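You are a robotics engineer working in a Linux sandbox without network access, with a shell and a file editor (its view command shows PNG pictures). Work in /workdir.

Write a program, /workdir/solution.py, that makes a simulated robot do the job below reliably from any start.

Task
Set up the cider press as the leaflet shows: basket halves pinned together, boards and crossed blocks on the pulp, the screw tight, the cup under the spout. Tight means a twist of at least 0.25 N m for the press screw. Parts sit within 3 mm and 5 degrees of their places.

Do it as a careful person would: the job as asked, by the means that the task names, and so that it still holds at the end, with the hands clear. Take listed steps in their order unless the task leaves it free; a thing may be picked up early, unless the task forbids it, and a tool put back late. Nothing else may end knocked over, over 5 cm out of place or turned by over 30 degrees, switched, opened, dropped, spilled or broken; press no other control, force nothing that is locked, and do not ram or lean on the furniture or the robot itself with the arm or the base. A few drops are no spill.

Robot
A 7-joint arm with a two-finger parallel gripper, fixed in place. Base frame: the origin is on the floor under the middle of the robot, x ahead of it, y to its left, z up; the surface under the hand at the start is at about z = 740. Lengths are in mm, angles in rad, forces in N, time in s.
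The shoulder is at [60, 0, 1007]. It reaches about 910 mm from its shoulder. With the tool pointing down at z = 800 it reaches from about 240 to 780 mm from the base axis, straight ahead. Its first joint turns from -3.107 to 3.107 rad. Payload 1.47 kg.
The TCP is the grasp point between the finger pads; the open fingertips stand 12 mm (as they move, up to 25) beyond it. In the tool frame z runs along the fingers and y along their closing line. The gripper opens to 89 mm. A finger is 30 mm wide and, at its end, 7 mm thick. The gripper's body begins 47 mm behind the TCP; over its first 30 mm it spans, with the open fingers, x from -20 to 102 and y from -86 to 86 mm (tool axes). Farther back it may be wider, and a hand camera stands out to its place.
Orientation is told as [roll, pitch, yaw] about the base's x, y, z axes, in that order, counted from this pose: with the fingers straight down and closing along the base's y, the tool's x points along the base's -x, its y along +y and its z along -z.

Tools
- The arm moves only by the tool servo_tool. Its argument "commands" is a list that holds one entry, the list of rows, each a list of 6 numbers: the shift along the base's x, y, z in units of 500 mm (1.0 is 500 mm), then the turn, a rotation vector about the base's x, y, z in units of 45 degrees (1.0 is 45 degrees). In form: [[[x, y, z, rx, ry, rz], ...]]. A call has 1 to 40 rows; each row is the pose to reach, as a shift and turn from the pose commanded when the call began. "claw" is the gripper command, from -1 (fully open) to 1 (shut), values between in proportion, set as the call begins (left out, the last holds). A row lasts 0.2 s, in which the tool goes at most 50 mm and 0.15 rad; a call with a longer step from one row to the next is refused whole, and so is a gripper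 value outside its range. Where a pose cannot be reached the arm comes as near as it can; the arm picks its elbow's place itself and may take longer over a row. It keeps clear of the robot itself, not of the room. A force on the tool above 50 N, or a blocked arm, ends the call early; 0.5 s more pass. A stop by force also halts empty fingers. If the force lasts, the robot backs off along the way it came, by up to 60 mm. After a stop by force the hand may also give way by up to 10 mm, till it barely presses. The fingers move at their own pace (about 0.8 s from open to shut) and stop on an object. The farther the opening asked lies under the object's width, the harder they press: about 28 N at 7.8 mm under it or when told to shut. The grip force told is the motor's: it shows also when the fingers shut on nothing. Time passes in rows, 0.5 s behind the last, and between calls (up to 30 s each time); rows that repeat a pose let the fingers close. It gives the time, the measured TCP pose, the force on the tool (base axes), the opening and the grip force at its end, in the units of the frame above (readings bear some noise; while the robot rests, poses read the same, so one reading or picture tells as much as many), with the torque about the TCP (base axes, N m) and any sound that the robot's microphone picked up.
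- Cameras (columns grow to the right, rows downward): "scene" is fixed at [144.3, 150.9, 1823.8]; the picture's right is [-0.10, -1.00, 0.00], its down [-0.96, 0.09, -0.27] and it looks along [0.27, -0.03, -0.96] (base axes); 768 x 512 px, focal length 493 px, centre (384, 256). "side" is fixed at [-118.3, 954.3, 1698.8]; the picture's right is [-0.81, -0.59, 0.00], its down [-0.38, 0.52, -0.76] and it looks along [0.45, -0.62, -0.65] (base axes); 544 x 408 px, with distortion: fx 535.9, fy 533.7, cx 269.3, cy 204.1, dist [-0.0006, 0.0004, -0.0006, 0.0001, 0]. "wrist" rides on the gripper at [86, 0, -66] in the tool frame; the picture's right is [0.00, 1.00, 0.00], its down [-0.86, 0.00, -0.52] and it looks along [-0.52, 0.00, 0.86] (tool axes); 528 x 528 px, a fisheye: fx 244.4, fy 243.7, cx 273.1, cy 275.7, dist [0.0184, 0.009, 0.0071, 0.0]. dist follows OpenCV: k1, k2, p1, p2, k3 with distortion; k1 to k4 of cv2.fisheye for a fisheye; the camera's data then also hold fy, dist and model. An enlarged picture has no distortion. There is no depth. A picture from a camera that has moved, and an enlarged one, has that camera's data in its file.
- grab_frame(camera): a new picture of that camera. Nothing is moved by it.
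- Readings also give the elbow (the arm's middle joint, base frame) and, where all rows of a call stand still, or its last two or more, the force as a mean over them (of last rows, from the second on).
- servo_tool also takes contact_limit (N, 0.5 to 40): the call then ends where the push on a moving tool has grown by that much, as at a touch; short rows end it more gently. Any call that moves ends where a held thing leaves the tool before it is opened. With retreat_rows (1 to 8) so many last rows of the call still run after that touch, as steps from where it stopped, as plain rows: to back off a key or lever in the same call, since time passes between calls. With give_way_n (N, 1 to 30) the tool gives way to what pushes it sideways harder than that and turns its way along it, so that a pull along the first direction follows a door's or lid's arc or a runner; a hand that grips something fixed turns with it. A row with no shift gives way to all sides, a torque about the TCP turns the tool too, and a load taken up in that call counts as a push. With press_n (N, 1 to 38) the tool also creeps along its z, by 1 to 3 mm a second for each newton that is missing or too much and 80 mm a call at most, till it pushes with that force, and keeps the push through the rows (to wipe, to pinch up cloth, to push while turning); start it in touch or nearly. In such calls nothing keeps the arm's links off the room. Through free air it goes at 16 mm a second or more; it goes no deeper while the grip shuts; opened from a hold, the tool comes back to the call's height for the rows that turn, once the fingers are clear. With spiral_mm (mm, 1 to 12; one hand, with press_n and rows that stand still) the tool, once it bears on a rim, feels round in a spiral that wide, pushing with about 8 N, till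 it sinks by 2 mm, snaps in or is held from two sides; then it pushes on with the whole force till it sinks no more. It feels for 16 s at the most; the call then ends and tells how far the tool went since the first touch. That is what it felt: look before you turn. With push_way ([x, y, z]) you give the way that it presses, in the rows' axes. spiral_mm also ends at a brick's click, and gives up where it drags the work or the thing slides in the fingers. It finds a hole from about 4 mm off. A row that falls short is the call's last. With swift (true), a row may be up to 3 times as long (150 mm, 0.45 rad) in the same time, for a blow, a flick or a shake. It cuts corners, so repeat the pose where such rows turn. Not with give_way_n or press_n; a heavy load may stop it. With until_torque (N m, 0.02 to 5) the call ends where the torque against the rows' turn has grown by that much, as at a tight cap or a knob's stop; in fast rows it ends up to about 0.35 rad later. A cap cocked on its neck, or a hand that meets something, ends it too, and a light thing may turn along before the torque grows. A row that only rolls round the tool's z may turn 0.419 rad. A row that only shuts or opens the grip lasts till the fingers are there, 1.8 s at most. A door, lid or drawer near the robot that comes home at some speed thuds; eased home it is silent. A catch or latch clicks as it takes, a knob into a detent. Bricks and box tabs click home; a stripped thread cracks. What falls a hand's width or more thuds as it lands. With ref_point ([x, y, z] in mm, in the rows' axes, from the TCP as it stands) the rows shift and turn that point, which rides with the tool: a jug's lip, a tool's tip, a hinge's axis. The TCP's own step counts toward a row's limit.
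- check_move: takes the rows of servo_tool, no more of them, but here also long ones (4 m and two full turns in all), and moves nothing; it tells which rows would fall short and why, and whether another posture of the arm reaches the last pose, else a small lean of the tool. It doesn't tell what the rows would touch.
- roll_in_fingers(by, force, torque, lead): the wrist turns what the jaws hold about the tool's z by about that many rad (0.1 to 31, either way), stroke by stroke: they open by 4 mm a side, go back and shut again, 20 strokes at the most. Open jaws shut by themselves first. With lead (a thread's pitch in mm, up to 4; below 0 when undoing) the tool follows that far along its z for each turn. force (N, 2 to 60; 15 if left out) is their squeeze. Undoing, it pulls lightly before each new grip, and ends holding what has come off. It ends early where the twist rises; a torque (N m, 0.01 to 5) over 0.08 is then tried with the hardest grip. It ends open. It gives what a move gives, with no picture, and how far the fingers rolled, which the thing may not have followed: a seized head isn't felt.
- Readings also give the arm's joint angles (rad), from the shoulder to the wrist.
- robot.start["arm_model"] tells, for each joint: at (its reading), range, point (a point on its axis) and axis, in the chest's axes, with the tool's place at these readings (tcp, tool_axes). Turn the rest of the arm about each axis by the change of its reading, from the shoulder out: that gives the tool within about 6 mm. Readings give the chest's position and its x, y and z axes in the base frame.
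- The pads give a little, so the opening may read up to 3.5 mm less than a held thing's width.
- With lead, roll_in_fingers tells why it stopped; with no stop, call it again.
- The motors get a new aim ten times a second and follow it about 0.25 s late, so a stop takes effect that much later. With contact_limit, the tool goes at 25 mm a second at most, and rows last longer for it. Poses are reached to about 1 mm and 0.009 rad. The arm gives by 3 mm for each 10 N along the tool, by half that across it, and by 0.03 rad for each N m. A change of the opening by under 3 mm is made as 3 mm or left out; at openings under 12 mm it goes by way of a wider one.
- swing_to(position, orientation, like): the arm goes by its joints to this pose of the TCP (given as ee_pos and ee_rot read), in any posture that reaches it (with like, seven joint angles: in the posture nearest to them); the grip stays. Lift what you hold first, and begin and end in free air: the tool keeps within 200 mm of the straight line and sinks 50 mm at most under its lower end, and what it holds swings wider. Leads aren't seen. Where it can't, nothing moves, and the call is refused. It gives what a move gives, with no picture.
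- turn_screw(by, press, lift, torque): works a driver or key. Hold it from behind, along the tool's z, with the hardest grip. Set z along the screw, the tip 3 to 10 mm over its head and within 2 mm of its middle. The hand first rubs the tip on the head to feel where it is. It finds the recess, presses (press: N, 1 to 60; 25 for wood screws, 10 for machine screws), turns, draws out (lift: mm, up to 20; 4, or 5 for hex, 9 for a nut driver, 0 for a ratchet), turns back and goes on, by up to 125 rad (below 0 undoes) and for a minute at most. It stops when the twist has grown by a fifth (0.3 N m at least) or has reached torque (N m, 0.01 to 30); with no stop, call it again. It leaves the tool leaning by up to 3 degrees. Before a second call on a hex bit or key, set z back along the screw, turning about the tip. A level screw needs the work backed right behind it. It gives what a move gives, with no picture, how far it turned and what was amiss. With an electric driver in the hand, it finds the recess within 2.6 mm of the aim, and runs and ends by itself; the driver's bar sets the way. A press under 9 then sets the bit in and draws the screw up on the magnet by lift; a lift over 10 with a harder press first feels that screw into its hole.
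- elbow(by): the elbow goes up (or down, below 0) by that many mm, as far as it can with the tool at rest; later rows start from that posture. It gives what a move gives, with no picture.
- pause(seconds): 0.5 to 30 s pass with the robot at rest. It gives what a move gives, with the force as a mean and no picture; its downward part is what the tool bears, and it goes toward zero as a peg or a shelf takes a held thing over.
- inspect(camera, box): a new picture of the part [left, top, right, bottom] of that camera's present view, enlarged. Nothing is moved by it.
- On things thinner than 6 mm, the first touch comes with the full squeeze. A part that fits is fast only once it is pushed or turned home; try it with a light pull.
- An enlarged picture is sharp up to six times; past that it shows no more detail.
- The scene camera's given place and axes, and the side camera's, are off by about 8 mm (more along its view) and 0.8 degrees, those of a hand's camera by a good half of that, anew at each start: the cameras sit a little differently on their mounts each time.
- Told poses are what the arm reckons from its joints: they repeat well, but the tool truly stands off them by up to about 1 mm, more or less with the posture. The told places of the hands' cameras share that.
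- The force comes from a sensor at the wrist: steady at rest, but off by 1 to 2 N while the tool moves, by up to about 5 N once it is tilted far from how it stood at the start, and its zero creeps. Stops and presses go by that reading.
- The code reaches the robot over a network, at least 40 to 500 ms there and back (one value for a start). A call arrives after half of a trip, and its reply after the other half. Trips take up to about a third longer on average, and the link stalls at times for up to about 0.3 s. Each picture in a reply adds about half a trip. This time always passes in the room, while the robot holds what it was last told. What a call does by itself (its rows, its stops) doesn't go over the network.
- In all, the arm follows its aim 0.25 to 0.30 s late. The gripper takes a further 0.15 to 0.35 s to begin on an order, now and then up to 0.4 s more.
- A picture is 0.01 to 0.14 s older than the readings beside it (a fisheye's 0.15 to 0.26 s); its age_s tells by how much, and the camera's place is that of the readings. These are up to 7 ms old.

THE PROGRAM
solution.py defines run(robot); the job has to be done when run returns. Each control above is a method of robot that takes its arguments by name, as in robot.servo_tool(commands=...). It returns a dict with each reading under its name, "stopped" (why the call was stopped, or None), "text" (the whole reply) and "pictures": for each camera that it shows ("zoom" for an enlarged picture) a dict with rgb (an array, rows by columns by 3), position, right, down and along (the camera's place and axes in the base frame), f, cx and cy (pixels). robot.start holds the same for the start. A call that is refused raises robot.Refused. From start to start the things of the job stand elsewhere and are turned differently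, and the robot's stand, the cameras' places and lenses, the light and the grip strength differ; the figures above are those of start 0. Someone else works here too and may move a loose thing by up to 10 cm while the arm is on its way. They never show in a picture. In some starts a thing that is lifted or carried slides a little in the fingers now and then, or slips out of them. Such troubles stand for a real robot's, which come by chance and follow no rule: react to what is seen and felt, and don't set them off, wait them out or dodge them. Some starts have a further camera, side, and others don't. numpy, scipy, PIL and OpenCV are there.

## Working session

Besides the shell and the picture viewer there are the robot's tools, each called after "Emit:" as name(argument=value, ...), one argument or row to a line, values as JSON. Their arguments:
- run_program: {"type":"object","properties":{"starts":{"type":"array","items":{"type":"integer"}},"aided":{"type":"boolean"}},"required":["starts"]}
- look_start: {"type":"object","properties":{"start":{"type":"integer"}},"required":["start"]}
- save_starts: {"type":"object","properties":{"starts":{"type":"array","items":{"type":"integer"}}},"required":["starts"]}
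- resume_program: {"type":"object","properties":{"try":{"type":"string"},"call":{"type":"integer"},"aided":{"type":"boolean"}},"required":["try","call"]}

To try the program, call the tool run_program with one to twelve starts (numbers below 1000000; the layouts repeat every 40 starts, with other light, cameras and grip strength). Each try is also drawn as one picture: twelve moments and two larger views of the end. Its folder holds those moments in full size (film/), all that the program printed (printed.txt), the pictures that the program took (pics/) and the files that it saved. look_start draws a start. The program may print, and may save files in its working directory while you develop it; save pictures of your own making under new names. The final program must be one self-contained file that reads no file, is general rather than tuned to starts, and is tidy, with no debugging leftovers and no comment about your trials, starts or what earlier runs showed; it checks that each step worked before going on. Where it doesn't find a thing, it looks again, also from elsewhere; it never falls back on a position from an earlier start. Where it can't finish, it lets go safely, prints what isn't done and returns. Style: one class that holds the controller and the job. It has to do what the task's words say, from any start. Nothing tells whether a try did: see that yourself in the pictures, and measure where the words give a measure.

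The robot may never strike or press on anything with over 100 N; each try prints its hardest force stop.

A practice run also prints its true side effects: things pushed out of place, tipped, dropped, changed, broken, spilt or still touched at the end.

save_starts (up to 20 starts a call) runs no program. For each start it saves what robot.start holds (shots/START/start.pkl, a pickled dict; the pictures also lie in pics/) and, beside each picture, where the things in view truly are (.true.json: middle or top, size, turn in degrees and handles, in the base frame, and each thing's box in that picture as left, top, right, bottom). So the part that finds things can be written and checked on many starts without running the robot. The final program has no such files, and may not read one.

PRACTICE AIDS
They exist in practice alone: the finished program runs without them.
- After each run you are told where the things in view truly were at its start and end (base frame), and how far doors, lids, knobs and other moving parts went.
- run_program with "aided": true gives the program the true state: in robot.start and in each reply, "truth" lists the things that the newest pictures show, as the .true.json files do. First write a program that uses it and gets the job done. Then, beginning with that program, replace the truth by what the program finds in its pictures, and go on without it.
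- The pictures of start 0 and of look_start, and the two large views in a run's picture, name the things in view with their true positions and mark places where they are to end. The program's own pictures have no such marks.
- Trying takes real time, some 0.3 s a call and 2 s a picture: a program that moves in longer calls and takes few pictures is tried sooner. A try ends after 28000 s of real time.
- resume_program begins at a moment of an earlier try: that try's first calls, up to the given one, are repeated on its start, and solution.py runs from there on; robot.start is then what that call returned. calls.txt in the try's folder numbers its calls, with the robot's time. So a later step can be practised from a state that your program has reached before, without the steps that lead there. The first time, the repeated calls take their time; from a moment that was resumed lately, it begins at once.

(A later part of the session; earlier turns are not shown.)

```bash
cd /workdir; cat src/1_geo.py src/2_shapes.py
```

```text
"""Sets up the cider press: basket halves, pins, boards, crossed blocks, thrust disc, screw, cup.

Every thing is found by fitting a model of its edges to pictures of the hand camera. Poses are
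4 x 4 matrices in the base frame, lengths are in mm and angles in rad.
"""
from functools import lru_cache
from itertools import combinations, permutations, product
from types import SimpleNamespace as Record

import cv2
import numpy as np
from numpy import pi, radians
from numpy.linalg import inv, norm
from scipy.ndimage import maximum_filter, maximum_filter1d
from scipy.spatial import ConvexHull
from scipy.spatial.transform import Rotation

BENCH_Z = 740.0
X, Y, Z = np.eye(3)


# ---------------------------------------------------------------- poses

def pose_of(rotation, position=(0, 0, 0)):
    pose = np.eye(4)
    pose[:3, :3], pose[:3, 3] = rotation, position
    return pose


def shift(x=0.0, y=0.0, z=0.0):
    return pose_of(np.eye(3), (x, y, z))


def turn(vector):
    return pose_of(Rotation.from_rotvec(vector).as_matrix())


def twist(six):
    """The pose that a shift (first three) and a rotation vector (last three) lead to."""
    return shift(*six[:3]) @ turn(six[3:])


def untwist(pose):
    return np.r_[pose[:3, 3], Rotation.from_matrix(pose[:3, :3]).as_rotvec()]


def apply(pose, points):
    return np.asarray(points, float) @ pose[:3, :3].T + pose[:3, 3]


def between(a, b, share):
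    """The pose that lies that share of the way from a to b."""
    return a @ twist(share * untwist(inv(a) @ b))


def apart(a, b):
    """Distance and angle between two poses."""
    six = untwist(inv(a) @ b)
    return norm(six[:3]), norm(six[3:])


def unit(vectors):
    return vectors / (norm(vectors, axis=-1, keepdims=True) + 1e-12)


def ramp(value, zero, one):
    return np.clip((value - zero) / (one - zero), 0, 1)


TOOL_DOWN = turn(pi * Y)
CAMERA_MOUNT = shift(86.48, 0, -67.16) @ turn(-0.5435 * Y) @ turn(pi / 2 * Z)


# ---------------------------------------------------------------- models of the things
# A shape has edges (point, direction, change of colour from left to right), convex solids,
# round shafts (their outline depends on the view) and skin (point, colour).

WOOD, RED, BLACK, PALE, NOT_WOOD = range(5)
ANY, DARKER, BRIGHTER = (0, 0, 0), (-0.6, -0.6, -0.6), (0.6, 0.6, 0.6)
LESS_RED, LESS_WARM = (-1, 1, 0), (-1, 0, 1)


def shape(edges=(), solids=(), shafts=(), skin=()):
    return Record(edges=np.reshape(edges, (-1, 9)), solids=list(solids),
                  shafts=np.reshape(shafts, (-1, 7)), skin=np.reshape(skin, (-1, 4)))


def points_of(form):
    return np.vstack([form.edges[:, :3], form.shafts[:, :6].reshape(-1, 3)])


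def joined(*shapes):
    return shape(np.vstack([s.edges for s in shapes]), [b for s in shapes for b in s.solids],
                 np.vstack([s.shafts for s in shapes]), np.vstack([s.skin for s in shapes]))


def moved(pose, form):
    rotation, e, s = pose[:3, :3], form.edges, form.shafts
    return shape(np.c_[apply(pose, e[:, :3]), e[:, 3:6] @ rotation.T, e[:, 6:]],
                 [planes @ inv(pose) for planes in form.solids],
                 np.c_[apply(pose, s[:, :3]), apply(pose, s[:, 3:6]), s[:, 6]],
                 np.c_[apply(pose, form.skin[:, :3]), form.skin[:, 3]])


def stroke(a, b, change=ANY, step=3.0):
    a, b = np.array(a, float), np.array(b, float)
    count = max(2, int(norm(b - a) / step))
    points = a + np.linspace(0, 1, count + 2)[1:-1, None] * (b - a)
    return shape(np.c_[points, np.tile(np.r_[unit(b - a), change], (count, 1))])


def rim(radius, count, start=0.0, end=2 * pi):
    angles = start + (end - start) * (np.arange(count) + 0.5) / count
    return radius * np.c_[np.cos(angles), np.sin(angles)]


def arc(radius, z, change=ANY, start=0.0, end=2 * pi):
    count = int(np.clip(radius * (end - start) / 3, 14, 90))
    x, y = rim(1, count, start, end).T
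    return shape(np.c_[radius * x, radius * y, z + 0 * x, -y, x, 0 * x, np.tile(change, (count, 1))])


def oblong(x0, x1, y0, y1):
    return np.array([[x0, y0], [x1, y0], [x1, y1], [x0, y1]], float)


def paint(outline, z, colour):
    return shape(skin=[[x, y, z, colour] for x, y in outline])


def hull(points):
    """The convex solid around the points, as planes that are negative inside."""
    return shape(solids=[np.unique(ConvexHull(points).equations.round(6), axis=0)])


def solid(outline, z0, z1):
    return hull([[x, y, z] for x, y in outline for z in (z0, z1)])


def box(x0, x1, y0, y1, z0, z1, colour=None, step=3.0):
    corners = oblong(x0, x1, y0, y1)
    pieces = [solid(corners, z0, z1)]
    for a, b in zip(corners, np.roll(corners, -1, axis=0)):
        pieces += [stroke([*a, z], [*b, z], step=step) for z in (z0, z1)]
        pieces.append(stroke([*a, z0], [*a, z1], step=2 * step))
    if colour is not None:
        low, size = np.array([x0, y0, z0]), np.array([x1 - x0, y1 - y0, z1 - z0])
        shares = [np.r_[0, np.linspace(0, 1, int(np.clip(s / 12, 1, 6)) + 2)[1:-1], 1] for s in size]
        pieces.append(shape(skin=[[*(low + size * p), colour] for p in product(*shares)
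                                  if np.isin(p, (0, 1)).sum() == 1]))
    return joined(*pieces)


def rounded(x0, x1, y0, y1, z0, z1, radius):
    """A box with rounded edges, which show only where they form its outline."""
    corners = np.array(list(product(*[(a + radius, b - radius) for a, b in ((x0, x1), (y0, y1), (z0, z1))])))
    shafts = [[*a, *b, radius] for a, b in combinations(corners, 2) if np.sum(a != b) == 1]
    directions = unit(np.array(list(product((-1, 0, 1), repeat=3))))
    return joined(hull(np.vstack([corner + radius * directions for corner in corners])), shape(shafts=shafts))


def drum(radius, z0, z1):
    return joined(solid(rim(radius, 20), z0, z1), arc(radius, z0), arc(radius, z1),
                  shape(shafts=[0, 0, z0, 0, 0, z1, radius]))


def around(form, angles):
    return joined(*[moved(turn(a * Z), form) for a in angles])


def stand_shape():
    """Origin on the bench under the nut, x toward the spout."""
    base = oblong(-109, 169, -109, 109)
    fin = joined(stroke([0.9, 12, 169], [0.9, 34, 169], DARKER), stroke([-0.9, 34, 169], [-0.9, 12, 169], DARKER))
    return joined(
        *[stroke([*a, 15], [*b, 15], LESS_WARM, 12) for a, b in zip(base, np.roll(base, -1, axis=0))],
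        solid(oblong(-110, 170, -110, 110), 0, 15), paint(oblong(110, 155, -80, 80), 15, WOOD),
        moved(shift(135), joined(arc(32, 17, DARKER), arc(29.7, 17, BRIGHTER), paint(rim(31, 12), 17, PALE))),
        arc(102, 96.5, LESS_RED, 0.2, 2 * pi - 0.2), arc(98.6, 96.5, BRIGHTER, 0.2, 2 * pi - 0.2),
        solid(rim(102, 24), 76, 84), paint(rim(88, 24), 84, RED),
        around(solid(oblong(99, 101.5, -13, 13), 80, 96), np.arange(1, 24) * pi / 12),
        solid(oblong(100, 122, -13, 13), 77, 91), paint(oblong(106, 116, -5, 5), 91, RED),
        stroke([104, -12, 91], [122, -12, 91]), stroke([104, 12, 91], [122, 12, 91]),
        around(solid(oblong(80, 112, -12, 12), 15, 74), radians([45, 135, 225, 315])),
        solid(rim(59, 20), 80, 160), paint(rim(42, 10), 160, WOOD),
        arc(10.5, 169, DARKER), arc(7.1, 169, BRIGHTER), around(fin, (0, pi)))


def basket_shape():
    """Origin under the axis of the whole basket, x toward the middle of this half."""
    staves = around(box(62.3, 71.8, -7.5, 7.5, 0, 109.6, WOOD, 4), (np.arange(10) - 4.5) * STAVE_PITCH)
    eye = joined(drum(6.6, 85, 97.8), arc(3.6, 97.8, BRIGHTER), paint(rim(5, 3), 98, BLACK))
    return joined(staves, *[moved(shift(x, y), eye) for x, y, _ in EYES])


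def pin_shape():
    """Origin under the middle of the plate, y along the plate."""
    prong = joined(solid(rim(2.5, 8), -25, 0), shape(shafts=[0, 0, -23, 0, 0, 0, 2.5]))
    return joined(box(-5.8, 5.8, -17.7, 17.7, 0.5, 5.8, step=2), rounded(-5.9, 5.9, -12.8, 12.8, 5.7, 30.2, 2.6),
                  paint(oblong(-3, 3, -9, 9), 30.2, BLACK),
                  moved(shift(0, 12), prong), moved(shift(0, -12), prong))


def rack_shape():
    return joined(box(-90, 90, -35, 35, 0, 40, WOOD, 7), paint(oblong(-102, 102, -47, 47), 0, NOT_WOOD))


def board_shape():
    """Origin under the press's axis, x toward the round edge."""
    reach = np.arccos(2 / 59.7)
    edges = [piece for z in (0, 12.3) for piece in
             (arc(59.7, z, ANY, -reach, reach), stroke([2, 13, z], [2, 59, z]), stroke([2, -59, z], [2, -13, z]))]
    outline = np.vstack([rim(59.7, 16, -reach, reach), [[2, 59.6], [2, -59.6]]])
    return joined(*edges, arc(11.7, 12.3, ANY, -1.3, 1.3), solid(outline, 0, 12.3),
                  box(23.2, 36.8, -39.8, 39.8, 12.3, 26.2, WOOD), paint(rim(52, 10, -1.4, 1.4), 12.3, WOOD),
                  paint(oblong(10, 14, -30, 30), 12.3, WOOD), paint(rim(68, 8, -1.5, 1.5), 0, NOT_WOOD),
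                  paint(oblong(-8, -6, -30, 30), 0, NOT_WOOD))


def block_shape():
    return joined(box(-10.7, 10.7, -41.8, 41.8, 0, 20, WOOD),
                  paint(np.vstack([oblong(-18, 18, -20, 20), oblong(-4, 4, -50, 50)]), 0, NOT_WOOD))


def disc_shape():
    return joined(drum(41.5, 0, 6), drum(15.8, 6, 18), arc(7.1, 18, BRIGHTER), paint(rim(30, 12), 6, RED),
                  paint(rim(11.5, 4), 18, RED), paint(rim(50, 10), 0, NOT_WOOD))


def cup_shape():
    wall = around(hull([[r, y, z] for r, z in ((23, 0), (24.8, 0), (24.8, 52), (27, 52)) for y in (-4.6, 4.6)]),
                  np.arange(18) * pi / 9)
    flanks = [[0, 0, z, 0, 0, z + 12, 25.85 + 0.042 * z] for z in (3, 15, 27, 39)]
    return joined(wall, solid(rim(25, 12), 0, 4), arc(25.7, 1.2), arc(27.8, 52.6), arc(24.7, 52.6),
                  shape(shafts=flanks), paint(rim(26.4, 12), 52.6, PALE))


def screw_shape():
    """Origin at the tip, z toward the knob, x toward a lobe."""
    angles = np.linspace(0, 2 * pi, 61)
    lobes = (26.9 + 1.9 * np.cos(6 * angles))[:, None] * np.c_[np.cos(angles), np.sin(angles)]
    outline = [shape([*(a + b) / 2, z, *unit(b - a), 0, *ANY])
               for z in (109.3, 120.4) for a, b in zip(lobes, lobes[1:])]
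    return joined(*outline, solid(rim(25.5, 18), 109, 121), drum(13, 94.3, 106.1), solid(rim(5.3, 10), 0, 94),
                  shape(shafts=[[0, 0, 5, 0, 0, 72, 5.2], [0, 0, 74, 0, 0, 94, 5.85]]), arc(3.4, 0),
                  paint(rim(18, 6), 122, BLACK), paint(lobes[:60:5], 115, BLACK), paint(rim(20, 6), 108, BLACK))


def bench_shape():
    """Origin at the front corner by the wall, x away from the robot, y along the front edge."""
    seams = [stroke([x + side, 500 + 480 * side, 0], [x + side, 500 - 480 * side, 0], BRIGHTER, 30)
             for x in (135, 270, 405, 541) for side in (-1.0, 1.0)]
    return joined(*seams, stroke([0, 1000, 0], [0, 0, 0], ANY, 14), stroke([0, 0, 0], [670, 0, 0], BRIGHTER, 10))


def leaflet_shape():
    """Origin under the right end of the printed face's foot, x away from the reader."""
    face = joined(stroke([0, 0, 0], [300, 0, 0], DARKER, 8), stroke([0, 420, 0], [0, 0, 0], DARKER, 8),
                  stroke([300, 420, 0], [0, 420, 0], DARKER, 16),
                  paint([(x, y) for x in (5, 60, 120) for y in (5, 415)] + [(5, 100), (5, 210), (5, 320)], 0, PALE))
    return joined(moved(turn(-pi / 3 * Y), face),
                  hull([[x, y, z] for x, z in ((0, 0), (154, 266), (230, 0)) for y in (0, 420)]))


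def fingertip(gap):
    """How far the fingertips stand beyond the TCP at that opening."""
    return np.sqrt(55 ** 2 - (gap / 2 - 8.93) ** 2) - 30.04


@lru_cache(maxsize=None)
def hand_shape(gap):
    """Solids of the hand at that opening, with points on them, in the tool frame."""
    tip, half = fingertip(gap), gap / 2
    finger = [(-15, 15, half, half + 7, tip - 11, tip, 5), (-15, 15, half, half + 11, tip - 40, tip - 11, 7),
              (-13, 13, half + 2, half + 20, tip - 52, tip - 40, 9), (-13, 13, half + 2, half + 34, -60, tip - 52, 10),
              (-13, 13, 30, 51 + 0.4 * gap, -100, -50, 14)]
    boxes = finger + [(x0, x1, -y1, -y0, z0, z1, step) for x0, x1, y0, y1, z0, z1, step in finger]
    boxes += [(-21, 21, -47, 47, -80, -47, 12), (-39, 39, -50, 50, -150, -80, 17)]
    unseen = [(-58, -39, -22, 22, -140, -95, 17), (70, 104, -16, 16, -92, -60, 12), (39, 80, -6, 6, -135, -85, 14)]
    hand = joined(*[solid(oblong(*b[:4]), *b[4:6]) for b in boxes])
    hand.corners = [np.array(list(product(b[:2], b[2:4], b[4:6]))) for b in boxes]
    points = []
    for *sides, step in boxes + unseen:
        low, high = np.reshape(sides, (3, 2)).T
        grid = np.array(list(product(*[np.linspace(a, b, int((b - a) / step) + 2) for a, b in zip(low, high)])))
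        points.append(grid[(np.isclose(grid, low) | np.isclose(grid, high)).any(axis=1)])
    hand.points = np.vstack(points)
    hand.margins = 8 * ramp(hand.points[:, 2], -10, -80)
    return hand


def depth_outside(points, solids):
    """How far each point lies outside the nearest solid, at least; negative inside."""
    starts = np.cumsum([0] + [len(s) for s in solids[:-1]])
    planes = np.vstack(solids).astype(np.float32)
    heights = planes[:, :3] @ points.T.astype(np.float32) + planes[:, 3:]
    return np.maximum.reduceat(heights, starts).min(axis=0)


def hidden(points, eye, solids):
    """Which points the solids hide from the eye."""
    if not solids or not len(points):
        return np.zeros(len(points), bool)
    starts = np.cumsum([0] + [len(s) for s in solids[:-1]])
    planes = np.vstack(solids)
    here = planes[:, :3] @ points.T + planes[:, 3:] + 0.4
    rise = (planes[:, :3] @ eye + planes[:, 3] + 0.4)[:, None] - here + 1e-9
    crossing = -here / rise
    enters = np.maximum.reduceat(np.where(rise < 0, crossing, 0), starts)
    leaves = np.minimum.reduceat(np.where(rise < 0, 1, crossing), starts)
    return (np.maximum(enters, 0) < np.minimum(leaves, 1)).any(axis=0)


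STAVE_PITCH = radians(17.66)
EYES = [(12.1, -83, 98), (12.1, 83, 98)]
SHAPES = {"stand": stand_shape(), "basket half": basket_shape(), "pin": pin_shape(), "rack": rack_shape(),
          "board": board_shape(), "block": block_shape(), "disc": disc_shape(), "cup": cup_shape(),
          "screw": screw_shape(), "bench": bench_shape(), "leaflet": leaflet_shape()}
```

```bash
cd /workdir; cat src/3_vision.py src/4_parts.py
```

```text
# ---------------------------------------------------------------- seeing

ON_SURFACE = np.array([30, 30, 0.02, 5e-5, 5e-5, 0.5])
AT_JOINT = np.array([5, 5, 0.02, 5e-5, 5e-5, 0.003])
IN_FINGERS = np.array([0.7, 0.3, 10, 0.01, 0.1, 0.01])
TILE_EDGES = np.array([95, 212, 329, 446])


def view_of(picture, correction=np.eye(4)):
    axes = Rotation.from_matrix(np.array([picture[k] for k in ("right", "down", "along")]).T).as_matrix()
    told = pose_of(axes, picture["position"])
    rgb = picture["rgb"].astype(np.float32)
    logs = np.log(cv2.GaussianBlur(rgb, (0, 0), 0.7) + 5)
    tones = np.dstack([logs[..., 1], logs[..., 0] - logs[..., 2], logs[..., 0] - logs[..., 1]])
    return Record(told=told, pose=told @ correction, focal=np.array([picture["f"], picture.get("fy", picture["f"])]),
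                  centre=np.array([picture["cx"], picture["cy"]]), size=np.array(rgb.shape[1::-1]),
                  fisheye=picture["dist"] if picture.get("model") == "fisheye" else None,
                  image=np.sqrt(rgb + 10), blurred={}, tones=tones, grey=grey_of(tones),
                  hand=[], hand_corners=[], tiles={})


def grey_of(tones):
    """Brightness, warmth and redness of the plain grey things in a picture."""
    flat = tones[::4, ::4].reshape(-1, 3)
    flat = flat[(flat[:, 0] > 3.8) & (flat[:, 0] < 5.05) & (flat[:, 1] < 0.15) & (flat[:, 1] > -0.45)]
    return np.median(flat, axis=0) if len(flat) > 200 else np.array([4.6, -0.08, -0.03])


def project(view, points):
    local = (points - view.pose[:3, 3]) @ view.pose[:3, :3]
    if view.fisheye is None:
        return local[..., :2] / np.maximum(local[..., 2:], 1e-3) * view.focal + view.centre
    angle = np.arctan2(norm(local[..., :2], axis=-1), local[..., 2])
    radius = angle * np.polyval([*view.fisheye[::-1], 1], angle ** 2)
    return unit(local[..., :2]) * radius[..., None] * view.focal + view.centre


def in_picture(view, pixels):
    inside = ((pixels > 3) & (pixels < view.size - 4)).all(axis=-1)
    return inside if view.fisheye is None else inside & (norm(pixels - view.centre, axis=-1) < 1.1 * view.focal[0])


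def sample(image, pixels):
    pixels = np.clip(pixels, -9, 9999).astype(np.float32)
    return cv2.remap(image, pixels[..., 0], pixels[..., 1], cv2.INTER_LINEAR, borderMode=cv2.BORDER_REPLICATE)


def blurred(view, step):
    """The picture, smoothed for sampling at steps of so many pixels."""
    level = max(1, round(step / 0.6))
    if level not in view.blurred:
        view.blurred[level] = cv2.GaussianBlur(view.image, (0, 0), 0.3 + 0.5 * level)
    return view.blurred[level]


def colours(view, pixels):
    """How well the pixels match each colour class, from 0 to 1."""
    bright, warm, red = np.moveaxis(sample(view.tones, pixels) - view.grey.astype(np.float32), -1, 0)
    warm = ramp(warm, 0.17, 0.33)
    wood = warm * ramp(red, 0.75, 0.55)
    return np.stack([wood, ramp(red, 0.3, 0.55), ramp(bright, -0.05, -0.35) * (1 - warm / 2),
                     ramp(bright, 0.1, 0.35), 1 - warm])


def outline_of(form, eye):
    """The shape's edges, with the flanks of its round shafts as seen from the eye."""
    pieces = [form.edges]
    for *ends, radius in form.shafts:
        a, b = np.reshape(ends, (2, 3))
        axis = unit(b - a)
        toward = (eye - a) - ((eye - a) @ axis) * axis
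        lean = min(radius / norm(toward), 0.99)
        for side in (-1, 1):
            offset = radius * (lean * unit(toward) + side * np.sqrt(1 - lean ** 2) * np.cross(axis, unit(toward)))
            pieces.append(stroke(a + offset, b + offset, step=min(3, norm(b - a) / 8)).edges)
    return np.vstack(pieces)


def visible_edges(view, form, pose, others):
    """The edges that this view can show, in the shape's own frame."""
    eye = view.pose[:3, 3]
    own_eye = apply(inv(pose), eye)
    edges = outline_of(form, own_eye)
    edges = edges[norm(np.cross(edges[:, 3:6], unit(own_eye - edges[:, :3])), axis=1) > 0.2]
    edges = edges[in_picture(view, project(view, apply(pose, edges[:, :3])))]
    edges = edges[~hidden(edges[:, :3], own_eye, form.solids)]
    return edges[~hidden(apply(pose, edges[:, :3]), eye, view.hand + others)]


def scan(view, edges, pose, reach):
    """Measures the contrast in the picture across each edge, out to the reach on either side."""
    points = apply(pose, edges[:, :3])
    pixels = project(view, points)
    slopes = (project(view, points[:, None] + 0.1 * np.eye(3)) - pixels[:, None]) / 0.1
    along = unit(np.einsum("nk,nkj->nj", edges[:, 3:6] @ pose[:3, :3].T, slopes))
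    across = along[:, ::-1] * [-1, 1]
    normals = np.einsum("nkj,nj->nk", slopes, across)
    scale = norm(normals, axis=1)
    pixel = 1 / np.median(scale)
    step = max(pixel / 2, reach / 50, 0.12)
    count = max(int(reach / step), 4)
    offsets = step * np.arange(-count - 1, count + 2)
    line = pixels[:, None] + (offsets * scale[:, None])[..., None] * across[:, None]
    image = blurred(view, step / pixel)
    profile = sum(sample(image, line + k * step / pixel * along[:, None]) for k in (-3, 0, 3)) / 3
    change = profile[:, 2:] - profile[:, :-2]
    wanted = np.maximum(np.einsum("nkc,nc->nk", change, edges[:, 6:]), 0)
    contrast = np.where(edges[:, 6:].any(axis=1)[:, None], wanted, norm(change, axis=2))
    return Record(points=points, normals=unit(normals), offsets=offsets[1:-1], step=step, contrast=contrast)


def nearest_edges(scanned):
    """The offset of the likeliest edge in each scan, and the weight that it deserves."""
    contrast, offsets = scanned.contrast, scanned.offsets
    middle = contrast[:, 1:-1]
    peaks = middle * ((middle >= contrast[:, 2:]) & (middle >= contrast[:, :-2]))
    best = (np.sqrt(peaks) * np.exp(-(offsets[1:-1] / offsets[-1]) ** 2)).argmax(axis=1)
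    rows = np.arange(len(best))
    left, top, right = (contrast[rows, best + k] for k in range(3))
    fine = np.clip((left - right) / np.minimum(left - 2 * top + right, -1e-6), -1, 1) * scanned.step / 2
    return offsets[best + 1] + fine, ramp(peaks[rows, best], 0.1, 0.45)


def leverage(scanned, frame):
    """How each edge moves across itself when its shape is twisted in that frame."""
    normals = scanned.normals @ frame[:3, :3]
    return np.c_[normals, np.cross(apply(inv(frame), scanned.points), normals)]


def solve(rows, offsets, weights, play, drift, tolerance):
    """Robust least squares; play holds each unknown near zero, counted from the drift so far."""
    step = np.zeros(len(play))
    for _ in range(6):
        trust = weights / (1 + ((offsets - rows @ step) / tolerance) ** 2)
        step = np.linalg.solve(rows.T @ (rows * trust[:, None]) + np.diag(1 / play ** 2),
                               rows.T @ (trust * offsets) - drift / play ** 2)
    return step


def best_twist(scans, frame, play, reach):
    """Tries a grid of twists along the three loosest directions for the best match of edges."""
    rows = [leverage(s, frame) for s in scans]
    lever = np.sqrt((np.vstack(rows) ** 2).mean(axis=0)) + 1e-6
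    span = np.minimum(2 * play, reach * np.r_[1, 1, 1, 0.5 / lever[3:]])
    loose = np.argsort(-span * lever)[:3]
    grid = np.zeros((13 ** 3, 6))
    grid[:, loose] = np.array(list(product(np.linspace(-1, 1, 13), repeat=3))) * span[loose]
    merit = 0
    for scanned, row in zip(scans, rows):
        strength = scanned.contrast / (scanned.contrast + 0.35)
        strength = maximum_filter1d(strength, 2 * int(reach / 12 / scanned.step) + 1, axis=1)
        columns = np.rint(grid @ row.T / scanned.step).astype(int) + strength.shape[1] // 2
        merit = merit + strength[np.arange(len(row)), np.clip(columns, 0, strength.shape[1] - 1)].sum(axis=1)
    return grid[np.argmax(merit * (1 - 0.02 * ((grid / span) ** 2).sum(axis=1)))]


def fit(form, pose, views, others=(), play=ON_SURFACE, reach=6.0, frame=None):
    """Moves a shape until its edges lie on those in the pictures.

    play tells how freely it may shift along and turn about the axes of frame (level and through
    its middle, if not given). The result's quality, from 0 to 1, tells how well edges and colours match.
    """
    others = list(others)
    if frame is None:
        frame = shift(*apply(pose, form.edges[:, :3].mean(axis=0)))
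    start, drift = inv(frame) @ pose, np.zeros(6)
    for stage, width in enumerate((1.6 * reach, max(reach / 3, 1.5), max(reach / 6, 1.5), 1.2, 1.0)):
        if stage < 2:
            seen = [(view, visible_edges(view, form, pose, others)) for view in views]
            seen = [(view, edges) for view, edges in seen if len(edges)]
            if sum(len(edges) for _, edges in seen) < 16:
                return Record(pose=pose, quality=0.0, edges=0.0, colour=0.0, alone=0.0, count=0)
        scans = [scan(view, edges, pose, width) for view, edges in seen]
        if stage == 0:
            drift += best_twist(scans, frame, play, reach)
        else:
            offsets, weights = np.hstack([nearest_edges(s) for s in scans])
            rows = np.vstack([leverage(s, frame) for s in scans])
            tolerance = scans[0].offsets[-1] / 3
            drift += solve(rows, offsets, weights, play, drift, tolerance)
        pose = frame @ twist(drift) @ start
    edges = np.mean(weights * (np.abs(offsets) < 1.7 * tolerance))
    colour, alone = colour_match(form, pose, views, others)
    return Record(pose=pose, quality=edges * (0.7 + 0.3 * colour), edges=edges, colour=colour, alone=alone,
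                  count=len(weights))


def colour_match(form, pose, views, others):
    """How well a shape has its colours, and how free of wood it is round about, each from 0 to 1."""
    placed, matches = moved(pose, form), []
    for view in views:
        skin = placed.skin[in_picture(view, project(view, placed.skin[:, :3]))]
        skin = skin[~hidden(skin[:, :3], view.pose[:3, 3], placed.solids + view.hand + others)]
        if len(skin):
            found = colours(view, project(view, skin[None, :, :3]))[:, 0]
            matches += zip(skin[:, 3] == NOT_WOOD, found[skin[:, 3].astype(int), np.arange(len(skin))])
    own, halo = ([match for outer, match in matches if outer == wanted] for wanted in (False, True))
    return np.mean(own) if own else 0.7, np.mean(halo) if halo else 1.0


def sightings(form, view, middle, half, yaws=(0, 2 * pi), cell=2.5, count=6):
    """Poses on the bench, in a square about the middle, where the shape's top matches the picture."""
    above = np.array([0, 0, 1e5])
    edges = outline_of(form, above)
    edges = edges[(np.abs(edges[:, 5]) < 0.7) & ~hidden(edges[:, :3] + [0, 0, 0.2], above, form.solids)]
    tops = np.lexsort((-edges[:, 2], *np.rint(edges[:, :2]).T))
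    edges = edges[tops[np.r_[True, np.diff(np.rint(edges[tops, :2]), axis=0).any(axis=1)]]]
    edges = edges[np.random.default_rng(0).permutation(len(edges))[:110]]
    skin = form.skin[~hidden(form.skin[:, :3], above, form.solids)]
    radius = norm(np.vstack([edges[:, :2], skin[:, :2]]), axis=1).max()
    border, size = int(radius / cell) + 2, 2 * int(half / cell) + 1
    steps = cell * (np.arange(size + 2 * border) - border - size // 2)
    ground = np.dstack(np.meshgrid(middle[0] + steps, middle[1] + steps))
    pixel = norm(view.pose[:3, 3] - [*middle[:2], BENCH_Z]) / view.focal[0]
    free = np.ones(view.size[::-1], np.float32)
    for corners in view.hand_corners:
        cv2.fillConvexPoly(free, cv2.convexHull(project(view, corners).astype(np.int32)), 0)

    @lru_cache(maxsize=None)
    def layer(z):
        pixels = project(view, np.dstack([ground, np.full(ground.shape[:2], BENCH_Z + z)]))
        shown = (in_picture(view, pixels) * sample(free, pixels)).astype(np.float32)
        plan = sample(blurred(view, 0.5 * cell / pixel), pixels)
        return [cv2.Sobel(plan, cv2.CV_32F, *d) / 8 * shown[..., None] for d in ((1, 0), (0, 1))], \
            colours(view, pixels) * shown

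    @lru_cache(maxsize=None)
    def strength(z, sector, change):
        (dx, dy), _ = layer(z)
        across, along = (np.sin(a) * dx - np.cos(a) * dy for a in (sector * pi / 8, (sector + 4) * pi / 8))
        contrast = across @ np.float32(change) if any(change) else norm(across, axis=2)
        contrast = np.maximum(contrast - 0.7 * norm(along, axis=2), 0)
        return cv2.blur(contrast / (contrast + 0.25), (2, 2)).astype(np.float32)

    def summed(maps, points):
        total = np.zeros((size, size), np.float32)
        for chart, (x, y) in zip(maps, np.rint(points[:, :2] / cell).astype(int) + border):
            total += chart[y:y + size, x:x + size]
        return total / len(points)

    level = lambda z: 6 * round(z / 6)
    best, best_yaw = np.zeros((size, size), np.float32), np.zeros((size, size))
    for yaw in np.arange(*yaws, 1.5 * cell / min(radius, 120)):
        turned = moved(turn(yaw * Z), shape(edges, skin=skin))
        sectors = np.rint(np.arctan2(turned.edges[:, 4], turned.edges[:, 3]) * 8 / pi).astype(int)
        merit = summed([strength(level(e[2]), s % (16 if e[6:].any() else 8), tuple(e[6:]))
                        for e, s in zip(edges, sectors)], turned.edges)
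        for group in (skin[:, 3] == NOT_WOOD, skin[:, 3] != NOT_WOOD):
            if group.any():
                merit *= 0.2 + summed([layer(level(z))[1][int(c)] for *_, z, c in skin[group]], turned.skin[group])
        best_yaw[merit > best] = yaw
        best = np.maximum(best, merit)
    rows, columns = np.nonzero((best == maximum_filter(best, int(20 / cell))) & (best > 0.4 * best.max()))
    order = np.argsort(-best[rows, columns])[:count]
    return [shift(*ground[r + border, c + border], BENCH_Z) @ turn(best_yaw[r, c] * Z)
            for r, c in zip(rows[order], columns[order])]


# ---------------------------------------------------------------- the parts, their grips and their places

def pinches(point, heading, width, floor=None, leans=(0, 15, 30, 45), cost=0.0, plays=(10, 6)):
    """Grips about a point, closing across the heading and leaning about their closing line.

    The fingertips go down to the floor height, or 12 mm past the point where none is given.
    """
    grips = []
    for flip, lean, play in product((0, pi), radians(sorted({*leans, *(-a for a in leans)})), plays):
        depth = 12 if floor is None else (point[2] - floor - 15 * abs(np.sin(lean))) / np.cos(lean)
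        tool = shift(*point) @ turn((heading + flip) * Z) @ turn(lean * Y) @ TOOL_DOWN
        grips.append(Record(tool=tool @ shift(z=depth - fingertip(width)), width=width, opening=width + play,
                            cost=cost + abs(lean) + abs(10 - play) / 5))
    return grips


def grips_of(thing):
    """Ways to take a thing, as tool poses in its own frame."""
    kind, headings = thing.kind, np.arange(6) * pi / 6
    if kind == "basket half":
        options = [pinches([66.7 * np.cos(a), 66.7 * np.sin(a), 100], a + pi / 2, 13, 84, (0, 15, 30, 40, 50),
                           0.6 * abs(a), (11, 16)) for a in np.arange(-4, 5) * STAVE_PITCH]
    elif kind == "pin":
        options = [pinches([0, 0, 21], pi / 2, 12, 15.5, (0, 10, 20, 30, 40))]
    elif kind == "board":
        options = [pinches([30, y, 20], pi / 2, 14, 13.7, cost=abs(y) / 30) for y in (0, -15, 15)]
        options.append(pinches([30, 0, 21], 0, 80, 14.5, cost=2.0, plays=[9]))
    elif kind == "block":
        options = [pinches([0, y, 11], pi / 2, 22, 2.5, cost=abs(y) / 20) for y in (0, -12, 12, -24, 24)]
        options.append(pinches([0, 0, 12], 0, 84, 4, cost=2.5, plays=[5]))
    elif kind == "disc":
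        options = [pinches([0, 0, 14], a, 32, 7.5, (0, 15, 30), plays=[10]) for a in headings]
    elif kind == "cup":
        options = [pinches([0, 0, 40], a, 56, leans=(0, 15, 30), plays=[10]) for a in headings]
        options += [pinches([24 * np.cos(a), 24 * np.sin(a), 44], a + pi / 2, 8, 32, (0, 20), 1.0, [11])
                    for a in np.arange(12) * pi / 6]
    elif upright(thing.pose):
        options = [[grip for grip in pinches([0, 0, 115], a, 54, plays=[14]) if grip.tool[2, 0] < 0.01]
                   for a in headings]
    else:
        level = np.arctan2(*thing.pose[2, 1::-1])
        knob = pinches([0, 0, 114.5], level, 54, leans=range(0, 91, 10), plays=(14, 9))
        options = [[grip for grip in knob if grip.tool[2, 0] < 0.01],
                   pinches([0, 0, 72], level, 11, leans=range(70, 121, 10), plays=[14])]
    return [grip for option in options for grip in option]


def upright(pose):
    return pose[2, 2] > 0.95


def prong_side(grip):
    """Toward which end of a pin the camera sits in that grip."""
    return np.copysign(1, (grip.tool @ CAMERA_MOUNT)[1, 3])


def place(x, y, z, yaw=0.0):
    return Record(pose=shift(x, y, z) @ turn(yaw * Z), thing=None, tries=0)


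def spins(count):
    return [turn(2 * pi * k / count * Z) for k in range(count)]


def displacement(thing, pose):
    """How far the thing's points lie from where they would be at that pose, at the most."""
    points = points_of(SHAPES[thing.kind])
    if thing.kind == "screw":
        points = points * Z
    return norm(apply(pose, points) - apply(thing.pose, points), axis=1).max()


PARTS = {"rack": 1, "basket half": 2, "board": 2, "disc": 1, "cup": 1, "block": 4, "pin": 2, "screw": 1}
ROUND = ("disc", "cup")
MIDDLES = {kind: points_of(SHAPES[kind]).mean(axis=0) for kind in PARTS}
# For each kind: into how many turns it looks the same, and the offsets from its place by which it comes in.
SYMMETRY = {"basket half": 1, "pin": 2, "board": 1, "block": 2, "disc": 12, "screw": 12, "cup": 12, "rack": 2}
WAY_IN = {"basket half": [(0, 0, 128), (0, 0, 22)], "pin": [(0, 0, 52)],
          "board": [(-2, 0, 58), (-2, 0, 39), (-2, 0, 22), (0.4, 0, 14)], "block": [(0, 0, 45), (0, 0, 12)],
          "disc": [(0, 0, 40), (0, 0, 12)], "screw": [(0, 0, 103), (0, 0, 87)],
          "cup": [(24, 0, 70), (24, 0, 4), (0, 0, 4)]}
SEARCH = np.array([(0, 0, 0), (0, 0, 0), (0.4, 1.3, 0), (0.4, -1.3, 0), (-1.3, 0, 0), (1.6, 0, 0)])
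TOLERANCE = 1.8
TIGHT_TIP = 148.5
PIN_LEAN = radians(14)
LYING_SCREW = shift(z=6.1) @ turn(radians(78.7) * Y)


def leaflet_steps():
    """The places of the parts in the stand's frame, in the leaflet's order."""
    return [("basket half", [place(-0.2, 0, 84), place(0.2, 0, 84, pi)]),
            ("pin", [place(0, y, 182, pi / 2) for y in (-83, 83)]),
            ("board", [place(0.4, 0, 159), place(-0.4, 0, 159, pi)]),
            ("block", [place(0, y, 185, pi / 2) for y in (-26, 26)]),
            ("block", [place(x, 0, 205) for x in (-26, 26)]),
            ("disc", [place(0, 0, 225)]),
            ("screw", [place(0, 0, 162)]),
            ("cup", [place(135, 0, 16)])]


def obstacle(form, pose):
    """A shape's solids where it stands, with a ball around them."""
    points = points_of(form)
    middle = (points.min(axis=0) + points.max(axis=0)) / 2
    return Record(solids=[planes @ inv(pose) for planes in form.solids], middle=apply(pose, middle),
                  radius=1.2 * norm(points - middle, axis=1).max() + 8)


def paced(poses, step):
    """Poses along a chain, at most a step apart, closer together toward both ends."""
    lengths = [max(way / step, angle / min(0.14, step / 150)) for way, angle in map(apart, poses, poses[1:])]
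    marks = np.cumsum([0, *lengths]) + 1e-9 * np.arange(len(poses))
    shares = np.linspace(0, 1, int(1.5 * marks[-1]) + 2)[1:]
    at = np.interp(marks[-1] * (shares - np.sin(2 * pi * shares) / (4 * pi)), marks, np.arange(len(poses)))
    first = np.minimum(at.astype(int), len(poses) - 2)
    return [between(poses[k], poses[k + 1], share) for k, share in zip(first, at - first)]
```

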